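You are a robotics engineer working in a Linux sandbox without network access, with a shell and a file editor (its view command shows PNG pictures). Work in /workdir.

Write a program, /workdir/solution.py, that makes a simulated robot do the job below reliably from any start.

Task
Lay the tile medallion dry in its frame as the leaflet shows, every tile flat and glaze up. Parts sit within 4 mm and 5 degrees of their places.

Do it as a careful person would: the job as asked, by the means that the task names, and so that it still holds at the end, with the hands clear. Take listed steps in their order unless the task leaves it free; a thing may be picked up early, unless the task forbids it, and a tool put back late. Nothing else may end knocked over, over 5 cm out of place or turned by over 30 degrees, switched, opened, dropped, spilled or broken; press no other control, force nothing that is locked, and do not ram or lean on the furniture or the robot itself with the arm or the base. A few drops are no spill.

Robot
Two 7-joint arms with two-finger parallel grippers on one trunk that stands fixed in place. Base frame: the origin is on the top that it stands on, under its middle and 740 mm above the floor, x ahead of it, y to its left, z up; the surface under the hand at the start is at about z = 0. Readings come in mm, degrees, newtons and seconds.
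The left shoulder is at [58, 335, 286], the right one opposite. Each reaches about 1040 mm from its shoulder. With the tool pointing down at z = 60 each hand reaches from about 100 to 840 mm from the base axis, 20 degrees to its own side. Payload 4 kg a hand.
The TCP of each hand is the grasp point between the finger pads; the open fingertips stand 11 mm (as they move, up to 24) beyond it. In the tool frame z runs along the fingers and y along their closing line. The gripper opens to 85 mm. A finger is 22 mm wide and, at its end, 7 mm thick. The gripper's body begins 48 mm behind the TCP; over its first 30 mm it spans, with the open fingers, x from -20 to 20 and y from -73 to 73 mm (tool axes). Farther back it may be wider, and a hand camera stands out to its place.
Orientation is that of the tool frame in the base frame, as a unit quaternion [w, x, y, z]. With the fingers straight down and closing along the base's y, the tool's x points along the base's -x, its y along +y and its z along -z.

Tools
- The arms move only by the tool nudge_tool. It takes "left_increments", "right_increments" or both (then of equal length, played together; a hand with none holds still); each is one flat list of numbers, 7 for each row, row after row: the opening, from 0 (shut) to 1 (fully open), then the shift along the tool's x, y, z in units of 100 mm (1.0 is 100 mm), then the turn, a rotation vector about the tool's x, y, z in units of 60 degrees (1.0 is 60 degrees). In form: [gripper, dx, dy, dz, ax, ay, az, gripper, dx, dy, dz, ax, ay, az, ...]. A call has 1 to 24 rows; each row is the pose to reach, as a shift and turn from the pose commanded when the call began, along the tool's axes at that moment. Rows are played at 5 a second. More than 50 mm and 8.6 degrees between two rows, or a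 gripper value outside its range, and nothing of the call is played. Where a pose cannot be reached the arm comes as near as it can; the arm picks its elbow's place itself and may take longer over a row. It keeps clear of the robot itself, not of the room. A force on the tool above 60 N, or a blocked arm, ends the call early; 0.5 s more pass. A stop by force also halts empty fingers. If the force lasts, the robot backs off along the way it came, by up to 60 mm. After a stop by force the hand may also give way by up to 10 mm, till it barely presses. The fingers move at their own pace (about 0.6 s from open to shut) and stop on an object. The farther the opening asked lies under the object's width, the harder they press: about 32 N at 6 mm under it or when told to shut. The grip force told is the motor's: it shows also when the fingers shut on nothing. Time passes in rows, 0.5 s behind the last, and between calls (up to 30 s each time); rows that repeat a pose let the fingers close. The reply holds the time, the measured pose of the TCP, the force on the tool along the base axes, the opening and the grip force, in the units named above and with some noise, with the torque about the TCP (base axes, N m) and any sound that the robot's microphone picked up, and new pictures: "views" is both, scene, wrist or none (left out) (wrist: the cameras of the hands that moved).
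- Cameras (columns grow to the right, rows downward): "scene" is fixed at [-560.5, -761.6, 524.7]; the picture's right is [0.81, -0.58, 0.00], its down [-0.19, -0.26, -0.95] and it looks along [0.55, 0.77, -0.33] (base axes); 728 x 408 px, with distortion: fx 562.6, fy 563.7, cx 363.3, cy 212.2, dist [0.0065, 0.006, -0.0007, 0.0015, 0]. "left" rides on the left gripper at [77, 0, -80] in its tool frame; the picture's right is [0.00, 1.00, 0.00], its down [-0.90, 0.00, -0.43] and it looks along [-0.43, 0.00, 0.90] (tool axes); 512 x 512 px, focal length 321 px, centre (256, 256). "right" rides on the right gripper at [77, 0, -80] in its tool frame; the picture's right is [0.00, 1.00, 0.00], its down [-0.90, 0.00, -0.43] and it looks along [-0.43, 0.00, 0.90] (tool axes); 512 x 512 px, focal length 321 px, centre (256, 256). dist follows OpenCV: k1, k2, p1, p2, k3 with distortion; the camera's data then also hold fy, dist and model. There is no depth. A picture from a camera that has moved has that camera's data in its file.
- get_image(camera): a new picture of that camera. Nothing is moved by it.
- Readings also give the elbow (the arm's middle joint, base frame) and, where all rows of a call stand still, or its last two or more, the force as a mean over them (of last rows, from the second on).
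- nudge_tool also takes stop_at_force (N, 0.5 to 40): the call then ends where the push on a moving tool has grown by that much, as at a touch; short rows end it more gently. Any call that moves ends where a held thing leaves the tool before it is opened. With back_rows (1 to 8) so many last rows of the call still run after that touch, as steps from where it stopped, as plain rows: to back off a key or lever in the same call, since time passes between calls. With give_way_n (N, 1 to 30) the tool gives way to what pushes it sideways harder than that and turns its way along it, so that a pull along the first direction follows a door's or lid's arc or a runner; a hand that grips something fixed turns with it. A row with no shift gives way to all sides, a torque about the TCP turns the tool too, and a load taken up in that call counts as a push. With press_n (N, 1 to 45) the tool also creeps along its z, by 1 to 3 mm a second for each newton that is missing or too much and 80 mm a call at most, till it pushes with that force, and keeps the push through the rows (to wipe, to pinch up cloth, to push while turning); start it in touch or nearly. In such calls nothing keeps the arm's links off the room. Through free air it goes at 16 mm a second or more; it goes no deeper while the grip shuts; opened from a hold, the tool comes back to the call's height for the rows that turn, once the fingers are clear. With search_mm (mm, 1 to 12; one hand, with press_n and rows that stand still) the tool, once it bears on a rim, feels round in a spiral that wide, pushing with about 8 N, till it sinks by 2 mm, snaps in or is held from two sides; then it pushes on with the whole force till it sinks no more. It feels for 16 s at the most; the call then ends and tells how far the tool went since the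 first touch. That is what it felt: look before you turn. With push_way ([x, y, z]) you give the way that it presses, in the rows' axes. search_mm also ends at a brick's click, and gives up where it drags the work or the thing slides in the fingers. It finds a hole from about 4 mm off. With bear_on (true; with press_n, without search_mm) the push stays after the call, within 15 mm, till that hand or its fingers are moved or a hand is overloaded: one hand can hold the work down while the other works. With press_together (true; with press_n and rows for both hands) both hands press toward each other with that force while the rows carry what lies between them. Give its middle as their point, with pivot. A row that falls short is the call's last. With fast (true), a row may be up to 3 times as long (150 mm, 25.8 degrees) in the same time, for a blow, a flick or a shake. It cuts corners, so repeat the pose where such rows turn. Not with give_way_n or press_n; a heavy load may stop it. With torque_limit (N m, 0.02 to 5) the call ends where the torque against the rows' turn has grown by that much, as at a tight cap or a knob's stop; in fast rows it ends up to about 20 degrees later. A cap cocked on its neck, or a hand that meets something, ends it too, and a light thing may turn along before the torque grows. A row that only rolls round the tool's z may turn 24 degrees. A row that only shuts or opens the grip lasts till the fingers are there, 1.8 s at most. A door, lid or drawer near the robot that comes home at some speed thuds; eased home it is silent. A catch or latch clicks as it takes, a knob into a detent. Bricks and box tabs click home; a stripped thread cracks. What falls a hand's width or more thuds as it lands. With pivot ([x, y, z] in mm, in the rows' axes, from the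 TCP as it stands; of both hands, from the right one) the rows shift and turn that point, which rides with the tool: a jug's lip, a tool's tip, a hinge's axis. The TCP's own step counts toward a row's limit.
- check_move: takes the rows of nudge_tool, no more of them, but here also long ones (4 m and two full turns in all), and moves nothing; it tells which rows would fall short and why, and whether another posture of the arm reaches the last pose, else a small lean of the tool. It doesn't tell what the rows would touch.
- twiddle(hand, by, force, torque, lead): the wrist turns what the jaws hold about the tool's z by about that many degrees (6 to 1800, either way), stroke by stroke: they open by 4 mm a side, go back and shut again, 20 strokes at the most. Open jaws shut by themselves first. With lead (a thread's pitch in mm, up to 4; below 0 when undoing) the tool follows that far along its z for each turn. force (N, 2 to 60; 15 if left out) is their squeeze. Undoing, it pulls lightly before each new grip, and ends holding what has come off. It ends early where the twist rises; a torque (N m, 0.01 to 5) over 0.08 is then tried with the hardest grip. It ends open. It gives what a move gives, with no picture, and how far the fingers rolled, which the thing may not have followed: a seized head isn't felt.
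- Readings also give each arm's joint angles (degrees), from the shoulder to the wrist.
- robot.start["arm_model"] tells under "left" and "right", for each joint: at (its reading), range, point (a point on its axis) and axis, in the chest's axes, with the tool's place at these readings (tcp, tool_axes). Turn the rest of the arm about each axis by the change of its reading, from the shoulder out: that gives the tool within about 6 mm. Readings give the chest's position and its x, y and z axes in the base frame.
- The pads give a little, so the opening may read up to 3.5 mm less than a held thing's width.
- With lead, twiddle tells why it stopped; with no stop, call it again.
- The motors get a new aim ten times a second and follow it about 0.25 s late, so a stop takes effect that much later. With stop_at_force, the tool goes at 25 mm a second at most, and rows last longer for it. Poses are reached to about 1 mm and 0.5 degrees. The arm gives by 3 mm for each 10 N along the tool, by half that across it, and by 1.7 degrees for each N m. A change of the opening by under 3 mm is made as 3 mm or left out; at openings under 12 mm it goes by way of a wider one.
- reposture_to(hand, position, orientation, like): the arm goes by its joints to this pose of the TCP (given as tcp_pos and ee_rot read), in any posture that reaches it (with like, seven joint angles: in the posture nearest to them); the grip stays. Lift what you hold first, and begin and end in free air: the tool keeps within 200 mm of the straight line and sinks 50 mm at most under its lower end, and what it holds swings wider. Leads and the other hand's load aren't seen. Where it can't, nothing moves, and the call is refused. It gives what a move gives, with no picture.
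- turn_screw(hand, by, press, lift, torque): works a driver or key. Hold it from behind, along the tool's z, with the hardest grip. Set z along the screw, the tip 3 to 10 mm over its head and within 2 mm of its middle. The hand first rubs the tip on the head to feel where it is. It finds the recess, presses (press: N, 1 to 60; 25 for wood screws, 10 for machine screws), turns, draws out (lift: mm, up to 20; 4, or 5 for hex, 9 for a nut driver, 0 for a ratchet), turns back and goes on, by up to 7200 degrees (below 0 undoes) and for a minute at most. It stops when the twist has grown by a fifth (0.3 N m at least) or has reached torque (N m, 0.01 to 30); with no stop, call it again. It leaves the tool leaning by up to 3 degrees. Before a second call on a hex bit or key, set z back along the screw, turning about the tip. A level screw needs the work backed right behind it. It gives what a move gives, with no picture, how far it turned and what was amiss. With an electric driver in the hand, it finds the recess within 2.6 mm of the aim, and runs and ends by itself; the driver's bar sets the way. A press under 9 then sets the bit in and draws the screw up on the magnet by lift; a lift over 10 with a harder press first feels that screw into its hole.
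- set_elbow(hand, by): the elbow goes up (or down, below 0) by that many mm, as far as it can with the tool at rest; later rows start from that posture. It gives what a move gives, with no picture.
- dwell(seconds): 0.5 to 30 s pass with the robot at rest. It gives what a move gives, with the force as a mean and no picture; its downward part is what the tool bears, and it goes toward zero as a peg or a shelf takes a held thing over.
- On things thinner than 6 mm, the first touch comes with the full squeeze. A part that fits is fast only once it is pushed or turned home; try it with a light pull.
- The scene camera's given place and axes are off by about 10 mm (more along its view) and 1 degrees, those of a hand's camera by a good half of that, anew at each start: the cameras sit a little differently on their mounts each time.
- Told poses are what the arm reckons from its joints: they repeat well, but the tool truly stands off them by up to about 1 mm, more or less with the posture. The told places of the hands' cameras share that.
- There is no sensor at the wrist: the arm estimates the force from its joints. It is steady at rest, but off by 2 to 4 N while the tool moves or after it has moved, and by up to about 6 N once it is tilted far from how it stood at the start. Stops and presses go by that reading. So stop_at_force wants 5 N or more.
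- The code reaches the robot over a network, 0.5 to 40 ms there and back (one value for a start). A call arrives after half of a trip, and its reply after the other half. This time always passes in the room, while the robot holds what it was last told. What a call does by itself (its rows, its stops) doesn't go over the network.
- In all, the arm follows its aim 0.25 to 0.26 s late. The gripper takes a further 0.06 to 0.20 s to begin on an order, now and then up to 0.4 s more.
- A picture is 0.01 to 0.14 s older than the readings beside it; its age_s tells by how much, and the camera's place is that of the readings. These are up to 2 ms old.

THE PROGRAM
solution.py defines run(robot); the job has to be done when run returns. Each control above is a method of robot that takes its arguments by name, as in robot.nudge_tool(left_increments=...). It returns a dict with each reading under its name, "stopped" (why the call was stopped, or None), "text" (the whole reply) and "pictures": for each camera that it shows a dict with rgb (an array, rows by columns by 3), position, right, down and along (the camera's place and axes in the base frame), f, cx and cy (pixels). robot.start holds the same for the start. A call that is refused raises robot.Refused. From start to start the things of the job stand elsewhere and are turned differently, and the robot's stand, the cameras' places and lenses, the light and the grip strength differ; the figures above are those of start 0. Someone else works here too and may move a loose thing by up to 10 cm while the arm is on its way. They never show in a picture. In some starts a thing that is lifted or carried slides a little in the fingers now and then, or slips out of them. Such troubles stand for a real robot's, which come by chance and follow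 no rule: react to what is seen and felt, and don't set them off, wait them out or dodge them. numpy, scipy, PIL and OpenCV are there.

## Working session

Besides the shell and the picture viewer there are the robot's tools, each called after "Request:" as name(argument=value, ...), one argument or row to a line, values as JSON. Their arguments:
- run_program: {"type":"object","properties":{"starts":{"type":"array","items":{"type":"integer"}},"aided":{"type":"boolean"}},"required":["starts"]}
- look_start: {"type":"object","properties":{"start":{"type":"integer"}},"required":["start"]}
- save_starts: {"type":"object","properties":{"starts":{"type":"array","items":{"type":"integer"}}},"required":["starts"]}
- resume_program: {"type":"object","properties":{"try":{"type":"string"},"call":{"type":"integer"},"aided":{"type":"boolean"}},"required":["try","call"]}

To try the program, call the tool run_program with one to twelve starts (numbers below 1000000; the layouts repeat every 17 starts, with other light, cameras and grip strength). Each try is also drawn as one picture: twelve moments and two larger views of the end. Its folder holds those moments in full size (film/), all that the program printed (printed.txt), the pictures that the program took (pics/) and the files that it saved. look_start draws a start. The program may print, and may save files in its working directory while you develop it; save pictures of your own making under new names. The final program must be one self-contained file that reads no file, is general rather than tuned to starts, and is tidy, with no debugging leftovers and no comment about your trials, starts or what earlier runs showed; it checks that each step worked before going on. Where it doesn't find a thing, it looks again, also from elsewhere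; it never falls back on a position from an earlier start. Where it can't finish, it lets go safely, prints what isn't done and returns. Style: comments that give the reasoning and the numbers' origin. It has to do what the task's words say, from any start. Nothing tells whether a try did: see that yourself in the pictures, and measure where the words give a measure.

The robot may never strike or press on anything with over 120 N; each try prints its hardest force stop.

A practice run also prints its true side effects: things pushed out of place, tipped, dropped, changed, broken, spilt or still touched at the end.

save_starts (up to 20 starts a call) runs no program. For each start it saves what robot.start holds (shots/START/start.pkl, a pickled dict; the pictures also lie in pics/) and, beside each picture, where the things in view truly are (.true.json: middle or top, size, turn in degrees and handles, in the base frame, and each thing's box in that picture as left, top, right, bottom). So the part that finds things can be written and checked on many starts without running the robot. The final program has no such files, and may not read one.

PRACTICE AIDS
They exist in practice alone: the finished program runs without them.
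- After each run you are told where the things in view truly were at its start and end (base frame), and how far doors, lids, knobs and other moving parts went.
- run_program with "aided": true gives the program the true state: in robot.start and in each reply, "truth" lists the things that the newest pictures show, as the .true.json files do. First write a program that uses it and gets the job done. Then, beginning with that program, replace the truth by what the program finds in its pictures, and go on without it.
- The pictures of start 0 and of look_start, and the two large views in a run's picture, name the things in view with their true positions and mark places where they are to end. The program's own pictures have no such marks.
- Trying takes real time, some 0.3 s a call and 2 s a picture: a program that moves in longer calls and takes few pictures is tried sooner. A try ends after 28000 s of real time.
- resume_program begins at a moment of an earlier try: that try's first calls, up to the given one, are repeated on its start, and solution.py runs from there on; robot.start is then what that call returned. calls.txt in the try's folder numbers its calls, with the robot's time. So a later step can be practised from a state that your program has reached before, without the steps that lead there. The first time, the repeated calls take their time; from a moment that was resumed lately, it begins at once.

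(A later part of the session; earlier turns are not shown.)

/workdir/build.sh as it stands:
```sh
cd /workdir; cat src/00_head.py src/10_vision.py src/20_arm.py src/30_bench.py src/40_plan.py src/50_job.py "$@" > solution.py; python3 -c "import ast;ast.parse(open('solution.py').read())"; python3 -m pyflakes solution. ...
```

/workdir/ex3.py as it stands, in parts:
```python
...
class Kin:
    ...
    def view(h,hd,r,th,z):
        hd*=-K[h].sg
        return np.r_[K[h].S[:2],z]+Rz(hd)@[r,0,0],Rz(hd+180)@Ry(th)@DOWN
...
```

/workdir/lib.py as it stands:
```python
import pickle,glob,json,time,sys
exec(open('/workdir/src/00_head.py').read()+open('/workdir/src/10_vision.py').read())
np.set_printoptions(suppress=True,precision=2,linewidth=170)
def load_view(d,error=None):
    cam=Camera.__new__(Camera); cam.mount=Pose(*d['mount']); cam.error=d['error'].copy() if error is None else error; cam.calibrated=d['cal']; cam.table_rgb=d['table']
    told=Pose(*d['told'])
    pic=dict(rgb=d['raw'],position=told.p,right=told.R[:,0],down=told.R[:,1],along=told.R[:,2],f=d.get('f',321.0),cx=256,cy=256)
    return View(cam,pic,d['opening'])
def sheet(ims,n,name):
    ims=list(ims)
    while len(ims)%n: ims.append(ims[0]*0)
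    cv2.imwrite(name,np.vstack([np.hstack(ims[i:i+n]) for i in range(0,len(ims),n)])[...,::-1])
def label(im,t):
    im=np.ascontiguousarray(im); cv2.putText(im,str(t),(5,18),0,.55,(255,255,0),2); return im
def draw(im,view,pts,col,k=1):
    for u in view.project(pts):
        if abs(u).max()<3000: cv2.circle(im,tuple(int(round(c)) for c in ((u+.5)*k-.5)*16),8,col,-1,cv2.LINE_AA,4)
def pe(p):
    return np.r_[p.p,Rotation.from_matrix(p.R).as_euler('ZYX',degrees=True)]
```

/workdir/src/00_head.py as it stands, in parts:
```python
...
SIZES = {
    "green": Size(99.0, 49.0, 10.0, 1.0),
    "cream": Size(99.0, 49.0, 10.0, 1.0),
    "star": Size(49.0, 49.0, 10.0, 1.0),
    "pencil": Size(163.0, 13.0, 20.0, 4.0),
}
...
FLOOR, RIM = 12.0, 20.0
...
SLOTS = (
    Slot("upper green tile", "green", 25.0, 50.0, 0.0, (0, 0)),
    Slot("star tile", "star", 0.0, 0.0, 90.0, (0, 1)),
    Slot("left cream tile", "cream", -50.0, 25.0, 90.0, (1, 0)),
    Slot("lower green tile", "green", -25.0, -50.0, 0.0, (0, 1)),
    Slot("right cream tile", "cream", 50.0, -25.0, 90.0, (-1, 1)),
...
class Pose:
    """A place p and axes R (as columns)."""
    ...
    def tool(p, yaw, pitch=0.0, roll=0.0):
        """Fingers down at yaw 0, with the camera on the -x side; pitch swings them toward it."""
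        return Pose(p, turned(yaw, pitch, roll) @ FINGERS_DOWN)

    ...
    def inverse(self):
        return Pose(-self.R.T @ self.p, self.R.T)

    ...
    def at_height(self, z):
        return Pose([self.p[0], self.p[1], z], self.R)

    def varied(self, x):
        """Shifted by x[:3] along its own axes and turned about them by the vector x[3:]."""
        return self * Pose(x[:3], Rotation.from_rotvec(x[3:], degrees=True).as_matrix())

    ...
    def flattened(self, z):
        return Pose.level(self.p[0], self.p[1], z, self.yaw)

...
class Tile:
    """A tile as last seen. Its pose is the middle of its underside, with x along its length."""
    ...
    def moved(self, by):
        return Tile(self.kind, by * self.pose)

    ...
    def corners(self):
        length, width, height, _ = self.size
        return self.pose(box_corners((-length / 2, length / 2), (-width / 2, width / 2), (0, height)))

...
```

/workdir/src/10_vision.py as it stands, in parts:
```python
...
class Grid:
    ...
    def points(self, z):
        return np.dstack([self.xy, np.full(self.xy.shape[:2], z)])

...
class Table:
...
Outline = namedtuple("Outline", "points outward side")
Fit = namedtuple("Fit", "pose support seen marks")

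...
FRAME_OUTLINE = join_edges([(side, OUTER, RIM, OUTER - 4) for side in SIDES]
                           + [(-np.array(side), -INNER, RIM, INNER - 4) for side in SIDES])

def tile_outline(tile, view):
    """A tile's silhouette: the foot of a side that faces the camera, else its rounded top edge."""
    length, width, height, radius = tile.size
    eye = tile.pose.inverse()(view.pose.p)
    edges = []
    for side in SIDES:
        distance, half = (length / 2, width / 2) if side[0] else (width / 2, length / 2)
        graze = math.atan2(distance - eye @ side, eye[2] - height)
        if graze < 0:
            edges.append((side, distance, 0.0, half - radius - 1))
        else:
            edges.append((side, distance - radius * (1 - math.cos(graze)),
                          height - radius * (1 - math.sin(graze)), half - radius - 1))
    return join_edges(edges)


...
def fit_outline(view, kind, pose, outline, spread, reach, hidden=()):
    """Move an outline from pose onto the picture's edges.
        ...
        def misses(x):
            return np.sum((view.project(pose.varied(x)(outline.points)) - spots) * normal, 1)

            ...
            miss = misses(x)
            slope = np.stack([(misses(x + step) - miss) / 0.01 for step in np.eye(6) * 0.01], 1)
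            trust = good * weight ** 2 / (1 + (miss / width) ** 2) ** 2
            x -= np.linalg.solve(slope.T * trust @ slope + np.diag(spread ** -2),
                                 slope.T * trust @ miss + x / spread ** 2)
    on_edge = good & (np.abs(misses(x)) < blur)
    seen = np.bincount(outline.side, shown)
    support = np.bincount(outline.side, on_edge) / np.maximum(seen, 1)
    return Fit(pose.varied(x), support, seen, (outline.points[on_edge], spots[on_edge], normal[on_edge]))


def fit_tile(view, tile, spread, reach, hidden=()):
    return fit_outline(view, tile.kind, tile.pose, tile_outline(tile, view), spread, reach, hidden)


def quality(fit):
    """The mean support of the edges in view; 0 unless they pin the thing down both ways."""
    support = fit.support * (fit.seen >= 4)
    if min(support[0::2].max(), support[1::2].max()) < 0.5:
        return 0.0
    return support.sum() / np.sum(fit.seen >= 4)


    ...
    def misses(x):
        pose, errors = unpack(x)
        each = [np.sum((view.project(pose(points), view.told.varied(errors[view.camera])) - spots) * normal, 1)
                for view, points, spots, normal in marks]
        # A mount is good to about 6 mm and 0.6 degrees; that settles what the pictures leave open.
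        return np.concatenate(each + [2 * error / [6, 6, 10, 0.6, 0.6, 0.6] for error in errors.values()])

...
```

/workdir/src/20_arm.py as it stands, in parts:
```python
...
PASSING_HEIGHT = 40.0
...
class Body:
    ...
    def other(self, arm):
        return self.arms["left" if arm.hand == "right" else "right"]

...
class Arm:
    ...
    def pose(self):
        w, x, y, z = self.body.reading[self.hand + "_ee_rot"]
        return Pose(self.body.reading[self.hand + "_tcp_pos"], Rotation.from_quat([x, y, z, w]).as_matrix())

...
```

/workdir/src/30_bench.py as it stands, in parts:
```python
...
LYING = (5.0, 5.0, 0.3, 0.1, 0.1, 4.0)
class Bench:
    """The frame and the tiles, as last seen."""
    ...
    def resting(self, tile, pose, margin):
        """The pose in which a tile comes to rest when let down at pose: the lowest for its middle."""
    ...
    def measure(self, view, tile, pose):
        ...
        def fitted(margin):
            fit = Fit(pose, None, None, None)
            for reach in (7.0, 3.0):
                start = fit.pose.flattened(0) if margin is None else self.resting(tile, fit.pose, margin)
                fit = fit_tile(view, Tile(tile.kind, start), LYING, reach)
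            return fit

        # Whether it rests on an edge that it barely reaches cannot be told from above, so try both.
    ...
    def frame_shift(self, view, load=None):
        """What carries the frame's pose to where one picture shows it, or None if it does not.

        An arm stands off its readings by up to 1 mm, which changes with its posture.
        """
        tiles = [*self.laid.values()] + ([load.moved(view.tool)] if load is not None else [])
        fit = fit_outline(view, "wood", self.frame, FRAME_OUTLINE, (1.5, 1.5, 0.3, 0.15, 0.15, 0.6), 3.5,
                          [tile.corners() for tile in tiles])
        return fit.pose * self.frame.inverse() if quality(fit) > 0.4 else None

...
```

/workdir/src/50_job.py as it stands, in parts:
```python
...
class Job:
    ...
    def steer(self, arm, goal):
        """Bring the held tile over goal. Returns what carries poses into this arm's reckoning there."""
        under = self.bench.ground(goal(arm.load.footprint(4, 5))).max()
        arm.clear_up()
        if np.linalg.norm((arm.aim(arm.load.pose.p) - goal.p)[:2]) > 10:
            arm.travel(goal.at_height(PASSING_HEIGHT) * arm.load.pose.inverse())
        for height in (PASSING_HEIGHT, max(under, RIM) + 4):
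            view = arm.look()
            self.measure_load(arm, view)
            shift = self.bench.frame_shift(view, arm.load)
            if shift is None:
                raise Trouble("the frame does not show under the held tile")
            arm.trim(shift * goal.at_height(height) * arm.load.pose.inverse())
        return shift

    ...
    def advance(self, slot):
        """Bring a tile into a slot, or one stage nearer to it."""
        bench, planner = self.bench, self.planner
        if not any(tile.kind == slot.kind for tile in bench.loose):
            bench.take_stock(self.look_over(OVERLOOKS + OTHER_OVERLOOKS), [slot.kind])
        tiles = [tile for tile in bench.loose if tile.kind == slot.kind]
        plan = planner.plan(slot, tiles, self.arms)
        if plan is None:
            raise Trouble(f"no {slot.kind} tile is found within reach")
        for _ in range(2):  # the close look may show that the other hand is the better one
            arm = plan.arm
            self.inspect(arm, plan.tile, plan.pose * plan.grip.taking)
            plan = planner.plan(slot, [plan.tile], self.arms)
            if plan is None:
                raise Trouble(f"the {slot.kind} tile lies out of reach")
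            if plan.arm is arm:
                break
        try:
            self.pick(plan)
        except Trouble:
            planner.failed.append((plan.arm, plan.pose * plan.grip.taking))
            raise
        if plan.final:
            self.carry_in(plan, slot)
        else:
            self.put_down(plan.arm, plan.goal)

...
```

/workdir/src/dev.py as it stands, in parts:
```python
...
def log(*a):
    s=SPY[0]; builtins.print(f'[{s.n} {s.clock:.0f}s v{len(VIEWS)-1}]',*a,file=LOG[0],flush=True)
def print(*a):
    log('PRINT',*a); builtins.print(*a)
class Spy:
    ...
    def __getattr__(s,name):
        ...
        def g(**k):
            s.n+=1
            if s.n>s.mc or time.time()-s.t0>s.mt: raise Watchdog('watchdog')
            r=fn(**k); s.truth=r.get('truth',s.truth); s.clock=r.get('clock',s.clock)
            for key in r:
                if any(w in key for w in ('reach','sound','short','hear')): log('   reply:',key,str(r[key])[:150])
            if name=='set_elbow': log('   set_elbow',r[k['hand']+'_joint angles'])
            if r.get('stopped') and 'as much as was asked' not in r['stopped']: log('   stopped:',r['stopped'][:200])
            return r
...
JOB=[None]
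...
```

```bash
cd /workdir; wc -l src/*; grep -v "^\[[^]]*\]   feel.*load None" runs/009_start35/out.txt | cut -c1-210 | sed -n '1,24p;44,90p'; tail -1 runs/009_start35/out.txt
```

```text
  205 src/00_head.py
  440 src/10_vision.py
  331 src/20_arm.py
  141 src/30_bench.py
  157 src/40_plan.py
  404 src/50_job.py
   67 src/dev.py
 1745 total
[25 59s v7]    reply: left hand out of reach, approached as far as the arm can row 1
[25 59s v7]    set_elbow [38.4, 28.0, -21.9, 87.2, 10.9, 66.9, 89.6]
[47 92s v17]    reply: right hand out of reach, approached as far as the arm can row 1
[47 92s v17]    set_elbow [27.6, 14.5, -28.3, 107.7, 7.9, 59.6, 94.2]
[50 93s v19] survey frame [309.7  10.  -90. ] leaflet [ 519.1   10.  -174. ] [array([ 1.7, -3.1, -2. , -0.8,  0.1, -0.1]), array([-1. , -4. , -2.8, -0.7, -0.2,  0.1])] [('s', 1.13), ('c', 1.01), ('c', 1.01), ('
[50 93s v19] ===== upper green tile
[55 122s v20] pick left cost 0.2 [ 245.6 -277.4   -0.1  175.6    0.     0. ] grip 0.0 [0. 0.] final TRUE [246.0, -277.0, 5.0] y-4.0 t0 z[0.0, 10.0]
[59 126s v21]    reply: every row is in reach 
[66 134s v22]   load 48.7 [ 0.1  0.3 -5.2 -0.   0.1 -0. ] at [ 245.6 -277.2   39.8  175.6    0.     0.3] TRUE [246.0, -277.0, 45.0] y-4.0 t0 z[40.0, 50.0]
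[69 139s v23]   load 48.7 [ 0.1  0.2 -5.2 -0.1  0.1 -0. ] at [360.1 -15.5  40.1  90.   -0.1   0.2] TRUE [360.0, -16.0, 46.0] y-90.0 t0 z[40.0, 51.0]
[69 139s v23]   shift [-0.2  0.3 -0.1 -0.1  0.  -0. ]
[72 140s v24]   load 48.7 [ 0.1  0.2 -5.2 -0.1  0.1 -0. ] at [360.4 -15.   39.9  90.   -0.1   0.2] TRUE [360.0, -15.0, 45.0] y-90.0 t0 z[40.0, 51.0]
[72 140s v24]   shift [ 0.   0.3 -0.1 -0.1  0.  -0. ]
[74 144s v24]   feel True left [ 0.2 -0.2  2.1] tip 16.6 load 11.5
[78 148s v25]   shift [-0.1  0.2  0.1 -0.   0.1 -0. ]
[78 148s v25]   laid upper green tile  [-1.6  0.6] 0.2 [360.3 -13.4] TRUE [361.0, -15.0, 17.0] y-90.0 t0 z[12.0, 22.0]
[78 148s v25] ===== star tile
[80 150s v26] pick left cost 0.4 [ 433.  -143.7   -0.1  129.3    0.    -0. ] grip -4.0 [ 0. -5.] final TRUE [434.0, -145.0, 5.0] y39.0 t0 z[0.0, 10.0]
[84 153s v27]    reply: every row is in reach 
[92 163s v28]   load 49.1 [ 1.4  0.1 -6.4  0.   5.2  0. ] at [ 434.1 -144.3   40.   129.5    0.3    0.1] TRUE [434.0, -145.0, 45.0] y39.0 t0 z[40.0, 50.0]
[95 166s v29]   load 49.1 [ 1.5  0.3 -6.6  0.   5.3  0. ] at [ 305.8    9.9   39.9 -179.7    0.3   -0. ] TRUE [306.0, 10.0, 45.0] y90.0 t0 z[40.0, 50.0]
[95 166s v29]   shift [ 0.1  0.2  0.1 -0.  -0.   0.1]
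[99 169s v30]   load 49.1 [ 1.6  0.3 -6.7  0.   5.4  0. ] at [307.    9.9  40.5 179.8   0.2   0.4] TRUE [307.0, 10.0, 46.0] y90.0 t0 z[41.0, 51.0]
[99 169s v30]   shift [ 0.3  0.2  0.2 -0.1 -0.   0.1]
[146 228s v41]   shift [-0.6  0.  -0.   0.1 -0.   0. ]
[149 229s v42]   load 48.7 [ 9.5 -0.5 -5.1  0.   0.2 -0. ] at [256.9  35.4  40.2 -89.8  -0.1   0.2] TRUE [257.0, 35.0, 45.0] y90.0 t0 z[40.0, 51.0]
[149 229s v42]   shift [-0.5 -0.1 -0.  -0.  -0.   0. ]
[151 232s v42]   feel False left [ 0.7  0.1 -0.4] tip 22.5 load 17.6
[155 236s v43]   shift [-0.3 -0.3  0.1 -0.  -0.1  0. ]
[155 236s v43]   laid lower green tile  [-0.   0.6] 0.6 [260.3  35. ] TRUE [261.0, 35.0, 17.0] y90.0 t0 z[12.0, 22.0]
[155 236s v43] ===== right cream tile
[159 245s v44] pick left cost 0.8 [ 444.4  332.9    0.  -141.6    0.    -0. ] grip -11.0 [ 0. -5.] final TRUE [444.0, 333.0, 5.0] y38.0 t0 z[0.0, 10.0]
[163 248s v45]    reply: every row is in reach 
[172 258s v46]   load 48.7 [ 9.3  0.3 -6.4 -0.   5.1 -0. ] at [ 444.2  332.4   40.2 -141.8    0.     0.3] TRUE [444.0, 333.0, 45.0] y38.0 t0 z[40.0, 50.0]
[176 264s v47]   load 48.7 [ 9.3  0.3 -6.4 -0.   5.1 -0. ] at [ 281.   -42.3   41.  -179.9    0.1    0.5] TRUE [281.0, -42.0, 46.0] y0.0 t0 z[41.0, 51.0]
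[176 264s v47]   shift [ 0.4  0.2 -0.  -0.2  0.   0. ]
[180 267s v48]   load 48.7 [ 9.3  0.3 -6.4 -0.   5.2 -0. ] at [281.6 -43.2  40.  179.6  -0.1  -0.1] TRUE [282.0, -43.0, 45.0] y0.0 t1 z[40.0, 50.0]
[180 267s v48]   shift [ 0.5  0.2 -0.  -0.2  0.   0. ]
[182 270s v48]   feel False left [ 0.   0.5 -0.1] tip 22.6 load 18.3
[186 274s v49]   shift [ 0.2  0.3  0.  -0.2  0.  -0. ]
[186 274s v49]   laid right cream tile  [0.2 0.2] 0.2 [284.9 -40.2] TRUE [285.0, -40.0, 17.0] y0.0 t0 z[12.0, 22.0]
[186 274s v49] ===== top pencil tile
[191 285s v50] pick right cost 0.4 [ 88.8 159.2  -0.1 -80.1   0.   -0. ] grip 16.0 [0. 0.] final TRUE [90.0, 159.0, 10.0] y100.0 t0 z[0.0, 20.0]
[195 288s v51]    reply: every row is in reach 
[203 298s v52]   load 12.8 [-16.7  -0.  -11.6   0.    0.2   0. ] at [ 88.9 159.3  40.3 -79.9  -0.1   0.2] TRUE [90.0, 159.0, 50.0] y100.0 t1 z[39.0, 60.0]
[207 303s v53]   load 12.8 [-16.5  -0.  -11.6   0.    0.2   0. ] at [395.   -0.   40.2 -90.1  -0.1  -0.1] TRUE [395.0, 0.0, 50.0] y90.0 t0 z[40.0, 60.0]
[207 303s v53]   shift [ 0.2 -0.6  0.   0.  -0.  -0. ]
[209 304s v54]   load 12.8 [-16.5  -0.  -11.7   0.    0.3   0. ] at [395.2   0.   40.2 -90.1  -0.   -0.1] TRUE [395.0, 0.0, 50.0] y90.0 t0 z[40.0, 60.0]
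[209 304s v54]   shift [ 0.2 -0.6  0.   0.  -0.  -0. ]
[211 307s v54]   feel True left [0.8 0.5 3.3] tip 32.0 load 20.3
[213 310s v54]   feel True left [ 0.1 -0.1  2.9] tip 24.1 load 12.4
[217 314s v55]   shift [-0.  -0.1 -0.   0.   0.  -0. ]
[217 314s v55]   laid top pencil tile  [0.4 0.8] 0.4 [392.5   2.6] TRUE [391.0, 2.0, 22.0] y90.0 t0 z[12.0, 32.0]
[217 314s v55] ===== left pencil tile
[220 318s v56] pick right cost 1.2 [ 397.  -464.5    0.  -132.3   -0.    -0. ] grip -2.0 [ 0. -5.] final TRUE [397.0, -464.0, 10.0] y48.0 t0 z[0.0, 20.0]
[224 321s v57]    reply: every row is in reach 
[231 330s v58]   load 13.2 [ -2.   -0.  -11.3   0.    5.    0. ] at [ 396.5 -465.2   40.4 -132.4   -0.3    0.2] TRUE [397.0, -464.0, 50.0] y48.0 t1 z[39.0, 60.0]
[236 338s v59]   load 13.2 [ -3.4  -0.  -11.2   0.    5.    0. ] at [319.3  94.5  40.2 180.   -0.3   0.2] TRUE [319.0, 95.0, 49.0] y0.0 t1 z[39.0, 60.0]
[236 338s v59]   shift [ 0.2 -0.2 -0.   0.  -0.  -0. ]
[238 339s v60]   load 13.2 [ -3.5  -0.  -11.1   0.    5.    0. ] at [317.8  94.5  40.7 180.   -0.2   0.2] TRUE [318.0, 94.0, 50.0] y0.0 t1 z[40.0, 60.0]
[238 339s v60]   shift [ 0.1 -0.2  0.   0.  -0.  -0. ]
[240 342s v60]   feel True left [-0.  -0.4  3.8] tip 31.2 load 20.8
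[242 344s v60]   feel True left [0.1 0.3 3.2] tip 23.1 load 12.7
[247 349s v61]   shift [ 0.2 -0.4  0.  -0.  -0.  -0. ]
[247 349s v61]   laid left pencil tile  [-0.8 -1. ] -0.5 [315.7  92.8] TRUE [316.0, 92.0, 22.0] y0.0 t0 z[12.0, 32.0]
[247 349s v61] ===== bottom pencil tile
[254 368s v63] pick left cost 1.1 [ 264.7 -341.    -0.1    8.6    0.     0. ] grip -2.0 [ 0. -5.] final TRUE [264.0, -341.0, 10.0] y9.0 t0 z[0.0, 20.0]
[258 372s v64]    reply: every row is in reach 
[264 380s v65]   load 12.8 [ -1.    0.  -11.5  -0.    5.   -0. ] at [ 265.9 -341.4   39.3    8.5    0.1    0.1] TRUE [265.0, -341.0, 49.0] y9.0 t0 z[39.0, 59.0]
[267 385s v66]   load 12.8 [ -2.    0.  -11.4  -0.    5.   -0. ] at [225.   17.7  40.   89.9  -0.4   0.2] TRUE [225.0, 18.0, 50.0] y90.0 t1 z[39.0, 61.0]
[267 385s v66]   shift [ 0.7  0.5  0.  -0.  -0.  -0. ]
[507 675s v110] real 315
```

View /workdir/runs/009_start35/film.png

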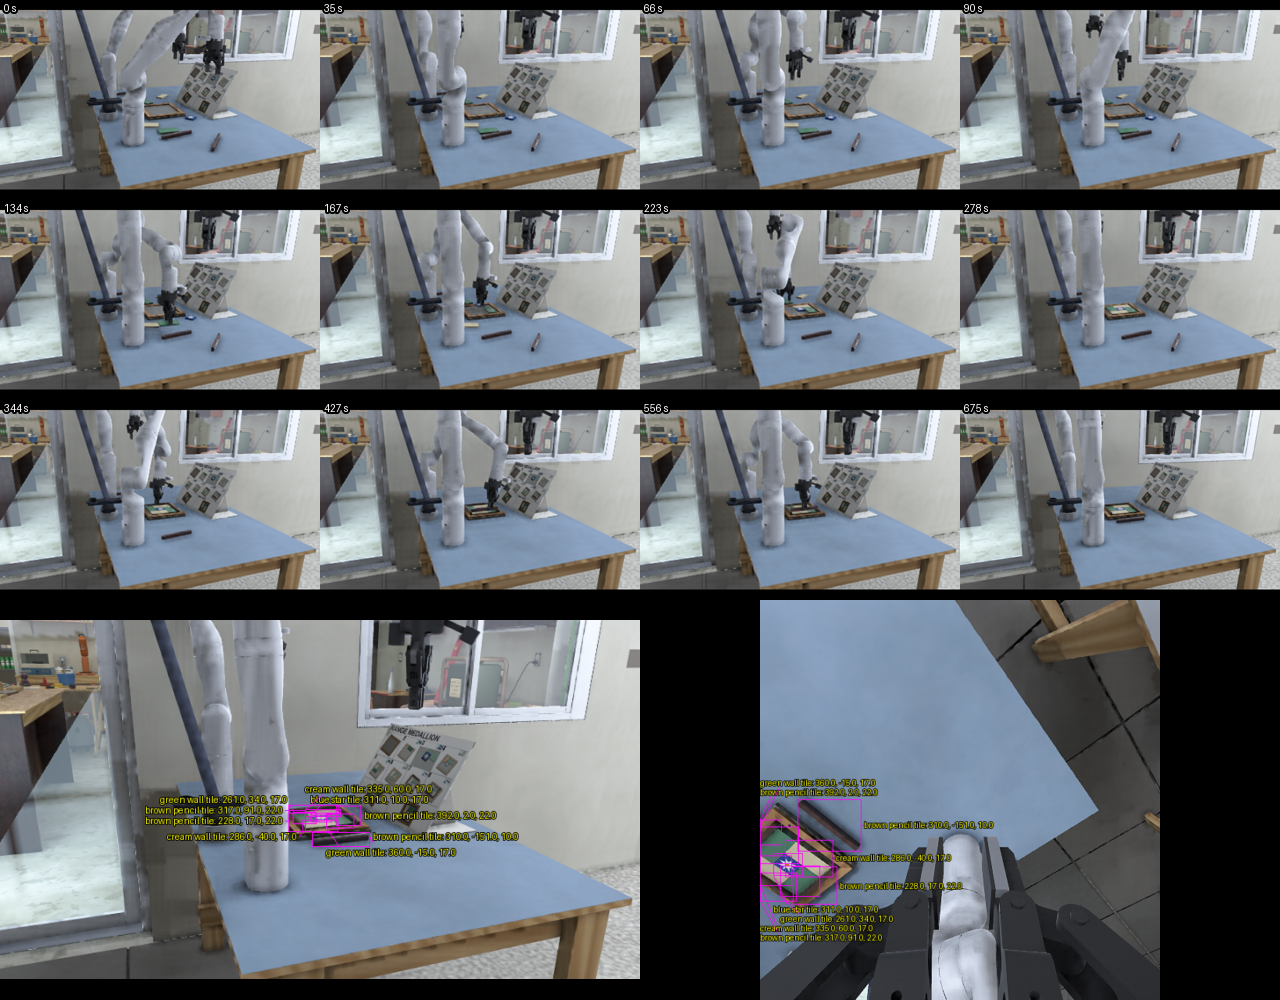

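```bash
cd /workdir; grep -v "in reach" runs/009_start35/out.txt | cut -c1-190 | awk '/===== right pencil/{f=1} f' | head -24
cat >> lib.py <<'E'
def load_run(path):
    if not path.startswith('runs'): path=sorted(glob.glob(f'runs/*_start{path}'))[-1]
    D=pickle.load(open(path+'/views.pkl','rb'))
    pics=[p for p in sorted(glob.glob(path+'/pics/*.png'),key=lambda p:int(p.split('/')[-1].split('_')[0])) if '/000_' not in p]
    assert len(pics)==len(D),(len(pics),len(D))
    for d,p in zip(D,pics): d['png']=p
    return D
def get(d):
    d=dict(d,raw=cv2.imread(d['png'])[...,::-1].copy()); v=load_view(d); v.im=d['raw']
    v.load=d['load'] and Tile(d['load'][0],Pose(*d['load'][1:]))
    if d['frame']:
        class B: pass
        body=B(); body.leaflet=None; body.table=B(); body.table.holds=lambda p:np.ones(p.shape[:-1],bool)
        v.bench=Bench(body,Pose(*d['frame'])); v.bench.laid={SLOTS[i]:Tile(t[0],Pose(*t[1:])) for i,t in d['laid'].items()}; v.bench.loose=[Tile(t[0],Pose(*t[1:])) for t in d['loose']]
    return v
exec(open('/workdir/src/30_bench.py').read())
E
cat > show.py <<'E'
exec(open('lib.py').read())
D=load_run(sys.argv[1]); ims=[label(get(D[int(i)]).im,f"{i} {D[int(i)]['tag']}") for i in sys.argv[2:]]
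sheet(ims,min(len(ims),3),'v/a.png')
E
python3 show.py 35 72 73 74 75 76 78
```

```text
[282 400s v68] ===== right pencil tile
[285 406s v69] pick left cost 3.9 [ 191.   479.8   -0.1 -174.6    0.     0. ] grip -37.0 [  0. -10.] final TRUE [191.0, 480.0, 10.0] y-175.0 t0 z[0.0, 20.0]
[292 414s v70]   feel True left [-0.2 -0.6  3.6] tip 0.3 load None
[296 418s v71]   load 13.2 [ 30.7   0.  -18.1  -0.   10.   -0. ] at [ 189.9  480.    40.1 -174.3    0.3   -0.2] TRUE [191.0, 480.0, 50.0] y-174.0 t0 z[40.0, 60.0]
[302 428s v72]   load 12.8 [ 30.3   0.  -18.1  -0.   10.   -0. ] at [ 301.6  -75.4   40.9 -179.9   -0.4    0.2] TRUE [303.0, -76.0, 50.0] y-180.0 t1 z[39.0, 61.0]
[302 428s v72]   shift [-0.3  0.9 -0.  -0.  -0.  -0. ]
[304 429s v73]   load 12.8 [ 30.3   0.  -18.1  -0.   10.   -0. ] at [ 301.9  -74.4   40.2 -179.9   -0.4    0.1] TRUE [303.0, -75.0, 50.0] y-180.0 t1 z[39.0, 61.0]
[304 429s v73]   shift [-0.3  0.2 -0.   0.   0.  -0. ]
[306 432s v73]   feel True left [ 0.1 -0.4  3.9] tip 31.4 load 21.1
[309 435s v73]   feel True left [0.2 0.1 3. ] tip 23.0 load 12.4
[314 440s v74]   shift [-0.5  0.6  0.  -0.1 -0.  -0. ]
[314 440s v74]   laid right pencil tile  [ 1.8 -2.7] 0.3 [300.1 -73.8] TRUE [305.0, -72.0, 22.0] y-180.0 t0 z[12.0, 32.0]
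[314 440s v74] PRINT At the right pencil tile: the right pencil tile is off its place.
[316 442s v75] pick left cost 1.4 [ 304.4  -73.5   11.9 -179.7    0.    -0. ] grip 0.0 [0. 0.] final TRUE [305.0, -72.0, 22.0] y-180.0 t0 z[12.0, 32.0]
[322 448s v76]   feel False left [-0.  -0.4  0.2] tip 23.7 load None
[328 454s v77]   load 12.8 [  0.4   0.  -11.2  -0.   -0.   -0. ] at [ 304.1  -73.    40.1 -180.     0.2   -0.2] TRUE [303.0, -73.0, 50.0] y-180.0 t0 z[40.0, 60.0]
[330 455s v78]   load 12.8 [  0.4   0.  -11.2  -0.   -0.   -0. ] at [ 304.1  -73.    39.8 -179.9    0.2   -0.2] TRUE [303.0, -73.0, 50.0] y-180.0 t0 z[40.0, 60.0]
[330 455s v78]   shift None
[330 455s v78] PRINT At the right pencil tile: the frame does not show under the held tile.
[333 460s v78]   feel True left [-0.5 -0.4  3.8] tip 11.0 load -0.2
[337 465s v79] pick left cost 0.1 [ 309.7 -150.    -0.1  180.     0.     0. ] grip 0.0 [0. 0.] final TRUE [309.0, -150.0, 10.0] y-180.0 t0 z[0.0, 20.0]
[343 472s v80]   feel True left [-0.3  0.6  3.3] tip 0.2 load None
[348 478s v81]   load 12.8 [  0.3   0.  -11.4  -0.   -0.   -0. ] at [ 310.4 -149.6   40.3 -180.    -0.1    0.1] TRUE [310.0, -150.0, 50.0] y-180.0 t1 z[40.0, 60.0]
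[351 480s v82]   load 12.8 [  0.    0.  -11.4  -0.    0.   -0. ] at [ 301.4  -75.1   40.5 -180.    -0.1    0.1] TRUE [301.0, -75.0, 50.0] y-180.0 t1 z[40.0, 60.0]
```

View /workdir/v/a.png

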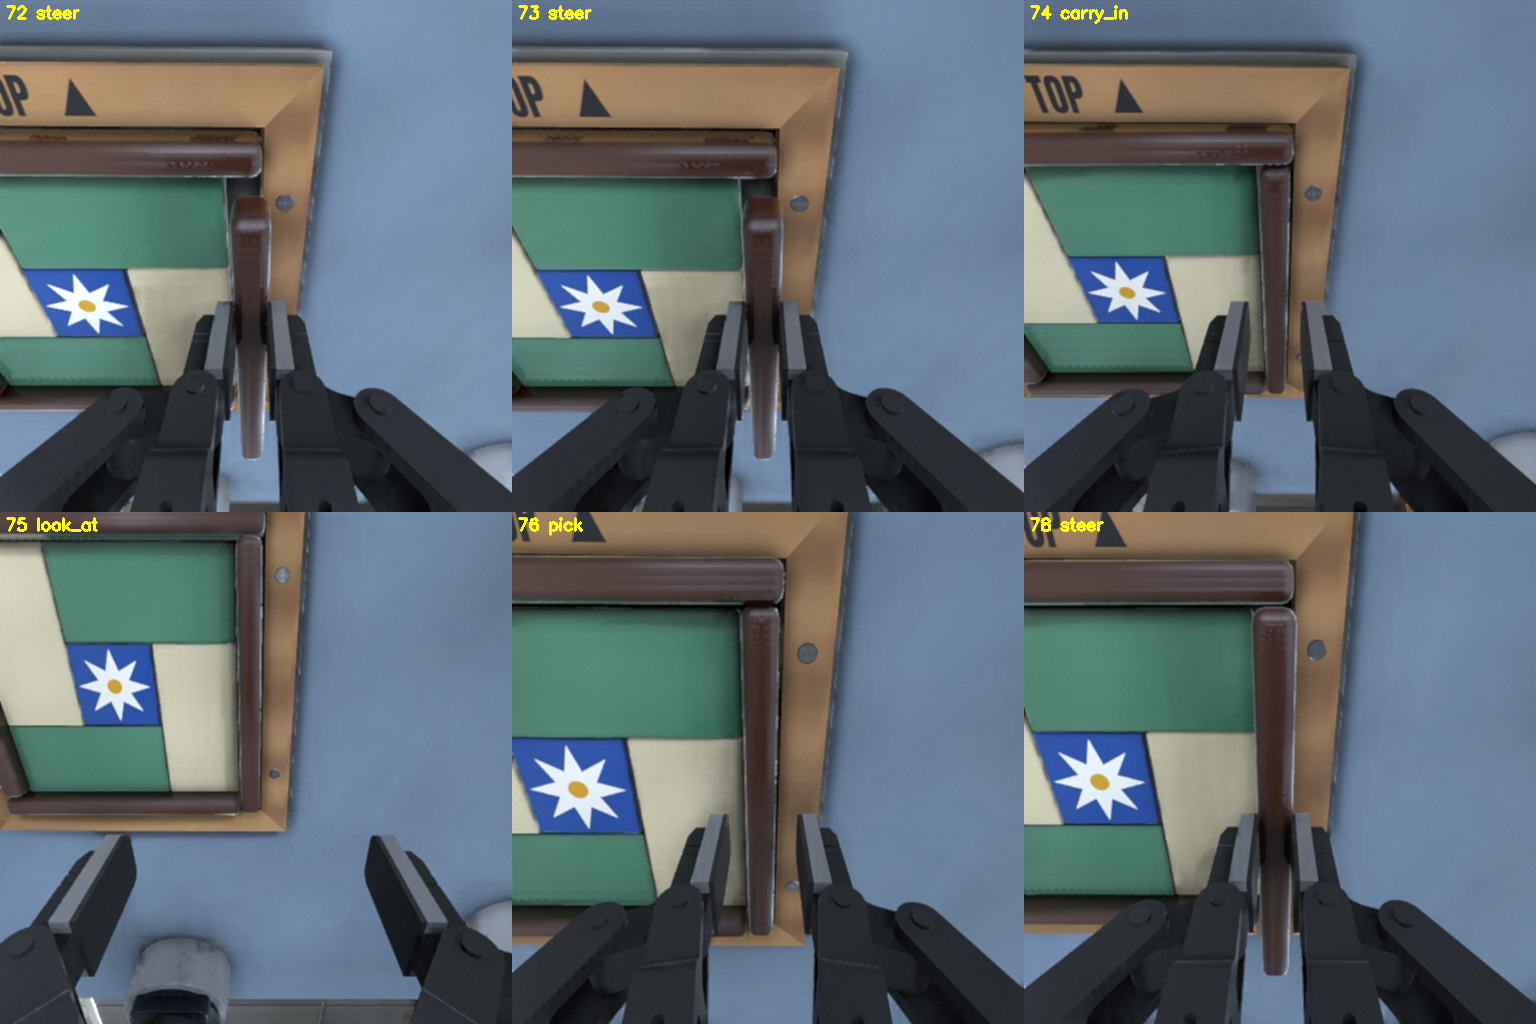

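```bash
cd /workdir; python3 - <<'E'
s=open('src/10_vision.py').read()
s=s.replace('''Fit = namedtuple("Fit", "pose support seen marks")''','''Fit = namedtuple("Fit", "pose support seen misfit marks")''')
s=s.replace('''def tile_outline(tile, view):
    """A tile's silhouette: the foot of a side that faces the camera, else its rounded top edge."""''','''def tile_outline(tile, view, feet):
    """A tile's rounded top edges where the view grazes them; with feet, a side in view counts too."""''')
s=s.replace('''        if graze < 0:
            edges.append((side, distance, 0.0, half - radius - 1))''','''        if graze < 0:
            edges.append((side, distance, 0.0 if feet else height - radius, half - radius - 1))''')
s=s.replace('''    return Fit(pose.varied(x), support, seen, (outline.points[on_edge], spots[on_edge], normal[on_edge]))


def fit_tile(view, tile, spread, reach, hidden=()):
    return fit_outline(view, tile.kind, tile.pose, tile_outline(tile, view), spread, reach, hidden)
''','''    off = np.where(good, np.minimum(np.abs(misses(x)), 1.5 * blur), 1.5 * blur)
    misfit = np.sum(shown * (weight * off) ** 2) + np.sum((x / spread) ** 2)
    return Fit(pose.varied(x), support, seen, misfit, (outline.points[on_edge], spots[on_edge], normal[on_edge]))


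def fit_tile(view, tile, spread, reach, hidden=()):
    """A side that faces the camera may look like the glaze or lie in shadow, so try it both ways."""
    fits = [fit_outline(view, tile.kind, tile.pose, tile_outline(tile, view, feet), spread, reach, hidden)
            for feet in (True, False)]
    return min(fits, key=lambda fit: fit.misfit)


def mean_support(fit):
    return np.sum(fit.support * (fit.seen >= 4)) / max(np.sum(fit.seen >= 4), 1)
''')
s=s.replace('''    support = fit.support * (fit.seen >= 4)
    if min(support[0::2].max(), support[1::2].max()) < 0.5:
        return 0.0
    return support.sum() / np.sum(fit.seen >= 4)
''','''    support = fit.support * (fit.seen >= 4)
    return mean_support(fit) if min(support[0::2].max(), support[1::2].max()) >= 0.5 else 0.0
''')
open('src/10_vision.py','w').write(s)
s=open('src/30_bench.py').read()
s=s.replace('''            fit = Fit(pose, None, None, None)
            for reach in (7.0, 3.0):
                start = fit.pose.flattened(0) if margin is None else self.resting(tile, fit.pose, margin)
                fit = fit_tile(view, Tile(tile.kind, start), LYING, reach)
            return fit
''','''            start = pose
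            for reach in (7.0, 3.0):
                start = start.flattened(0) if margin is None else self.resting(tile, start, margin)
                fit = fit_tile(view, Tile(tile.kind, start), LYING, reach)
                start = fit.pose
            return fit
''')
s=s[:s.index('        tiles = [*self.laid.values()] + ([load')]+'''        hidden = [self.proud_part(tile) for tile in self.laid.values()]
        if load is not None:
            hidden.append(view.tool(load.corners()))
        fit = fit_outline(view, "wood", self.frame, FRAME_OUTLINE, (1.2, 1.2, 0.3, 0.15, 0.15, 0.6), 3.5, hidden)
        return fit.pose * self.frame.inverse() if mean_support(fit) > 0.35 else None

    @staticmethod
    def proud_part(tile):
        """The corners of what shows of a laid tile over the rails."""
        return np.maximum(tile.corners(), [-math.inf, -math.inf, RIM])

    def check_laid(self, view, slots):
        """Measure laid tiles against the frame; returns the slots whose tiles the picture did not show."""
        shift = self.frame_shift(view)
        if shift is None:
            return list(slots)
        unseen = []
        for slot in slots:
            tile = self.laid[slot]
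            taller = [shift(self.proud_part(other)) for other in self.laid.values() if other.size.height > tile.size.height]
            fit = fit_tile(view, tile.moved(shift), LYING, 4.0, taller)
            shows = quality(fit) > 0.6
            if slot.kind == "pencil":
                # It was felt into its slot, and brown against brown measures no better than that.
                stayed = fit_tile(view, tile.moved(shift), (0.3, 0.3, 0.1, 0.1, 0.1, 0.2), 2.0)
                if mean_support(stayed) > max(0.35, quality(fit) - 0.4):
                    fit, shows = stayed, True
            if shows:
                tile.pose = (shift.inverse() * fit.pose).flattened(FLOOR)
            else:
                unseen.append(slot)
        return unseen


'''
open('src/30_bench.py','w').write(s)
s=open('src/50_job.py').read()
s=s.replace('''        for height in (PASSING_HEIGHT, max(under, RIM) + 4):
''','''        for _ in range(2):
''').replace("goal.at_height(height) *","goal.at_height(max(under, RIM) + 4) *")
open('src/50_job.py','w').write(s)
s=open('src/dev.py').read()
s=s.replace("r=fn(**k);","j0=name=='set_elbow' and JOB[0].body.reading[k['hand']+'_joint angles']; r=fn(**k);").replace("log('   set_elbow',","log('   set_elbow',j0,")
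s=s.replace("if any(w in key for w in ('reach','sound','short','hear')):","if any(w in key for w in ('reach','sound','short','hear')) and 'every row' not in key:")
open('src/dev.py','w').write(s)
E
cat > t_laid.py <<'E'
exec(open('lib.py').read())
# laid-tile measurement against truth, on every view that has laid tiles
for st in sys.argv[1:]:
    D=load_run(st); E={k:[] for k in SIZES}; n=0
    for i,d in enumerate(D):
        if not d['laid'] or d['load'] or d['tag'] not in('carry_in','look_at','set_right'): continue
        v=get(d); b=v.bench
        if np.linalg.norm((v.tool.p-b.frame.p)[:2])>130: continue
        slots=list(b.laid) if d['tag']=='look_at' else [list(b.laid)[-1]]
        un=b.check_laid(v,slots)
        for s in slots:
            t=b.laid[s]; T=[q for q in d['truth'] if s.kind in q['name']]
            if not T: continue
            q=min(T,key=lambda q:np.linalg.norm(q['centre']-t.pose.p))
            e=(t.pose.p-q['centre'])@t.pose.R
            E[s.kind].append(f"{i}:UNSEEN" if s in un else f"{i}:{e[0]:.1f},{e[1]:.1f}")
    for k in E: print(st,k,' '.join(E[k]))
E
python3 t_laid.py 35; sh build.sh src/dev.py
```

```text
35 green 25:-0.4,0.7 43:0.1,-0.7 75:0.7,0.2 75:-1.2,-1.1
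35 cream 37:0.6,0.0 49:0.0,0.2 75:0.7,-0.6 75:0.5,-0.3
35 star 31:0.6,-0.7 75:0.9,-0.8
35 pencil 55:-0.7,0.9 61:-0.6,-0.1 68:0.0,0.3 74:5.6,1.7 75:0.6,0.7 75:UNSEEN 75:0.8,1.4
1765 solution.py
```

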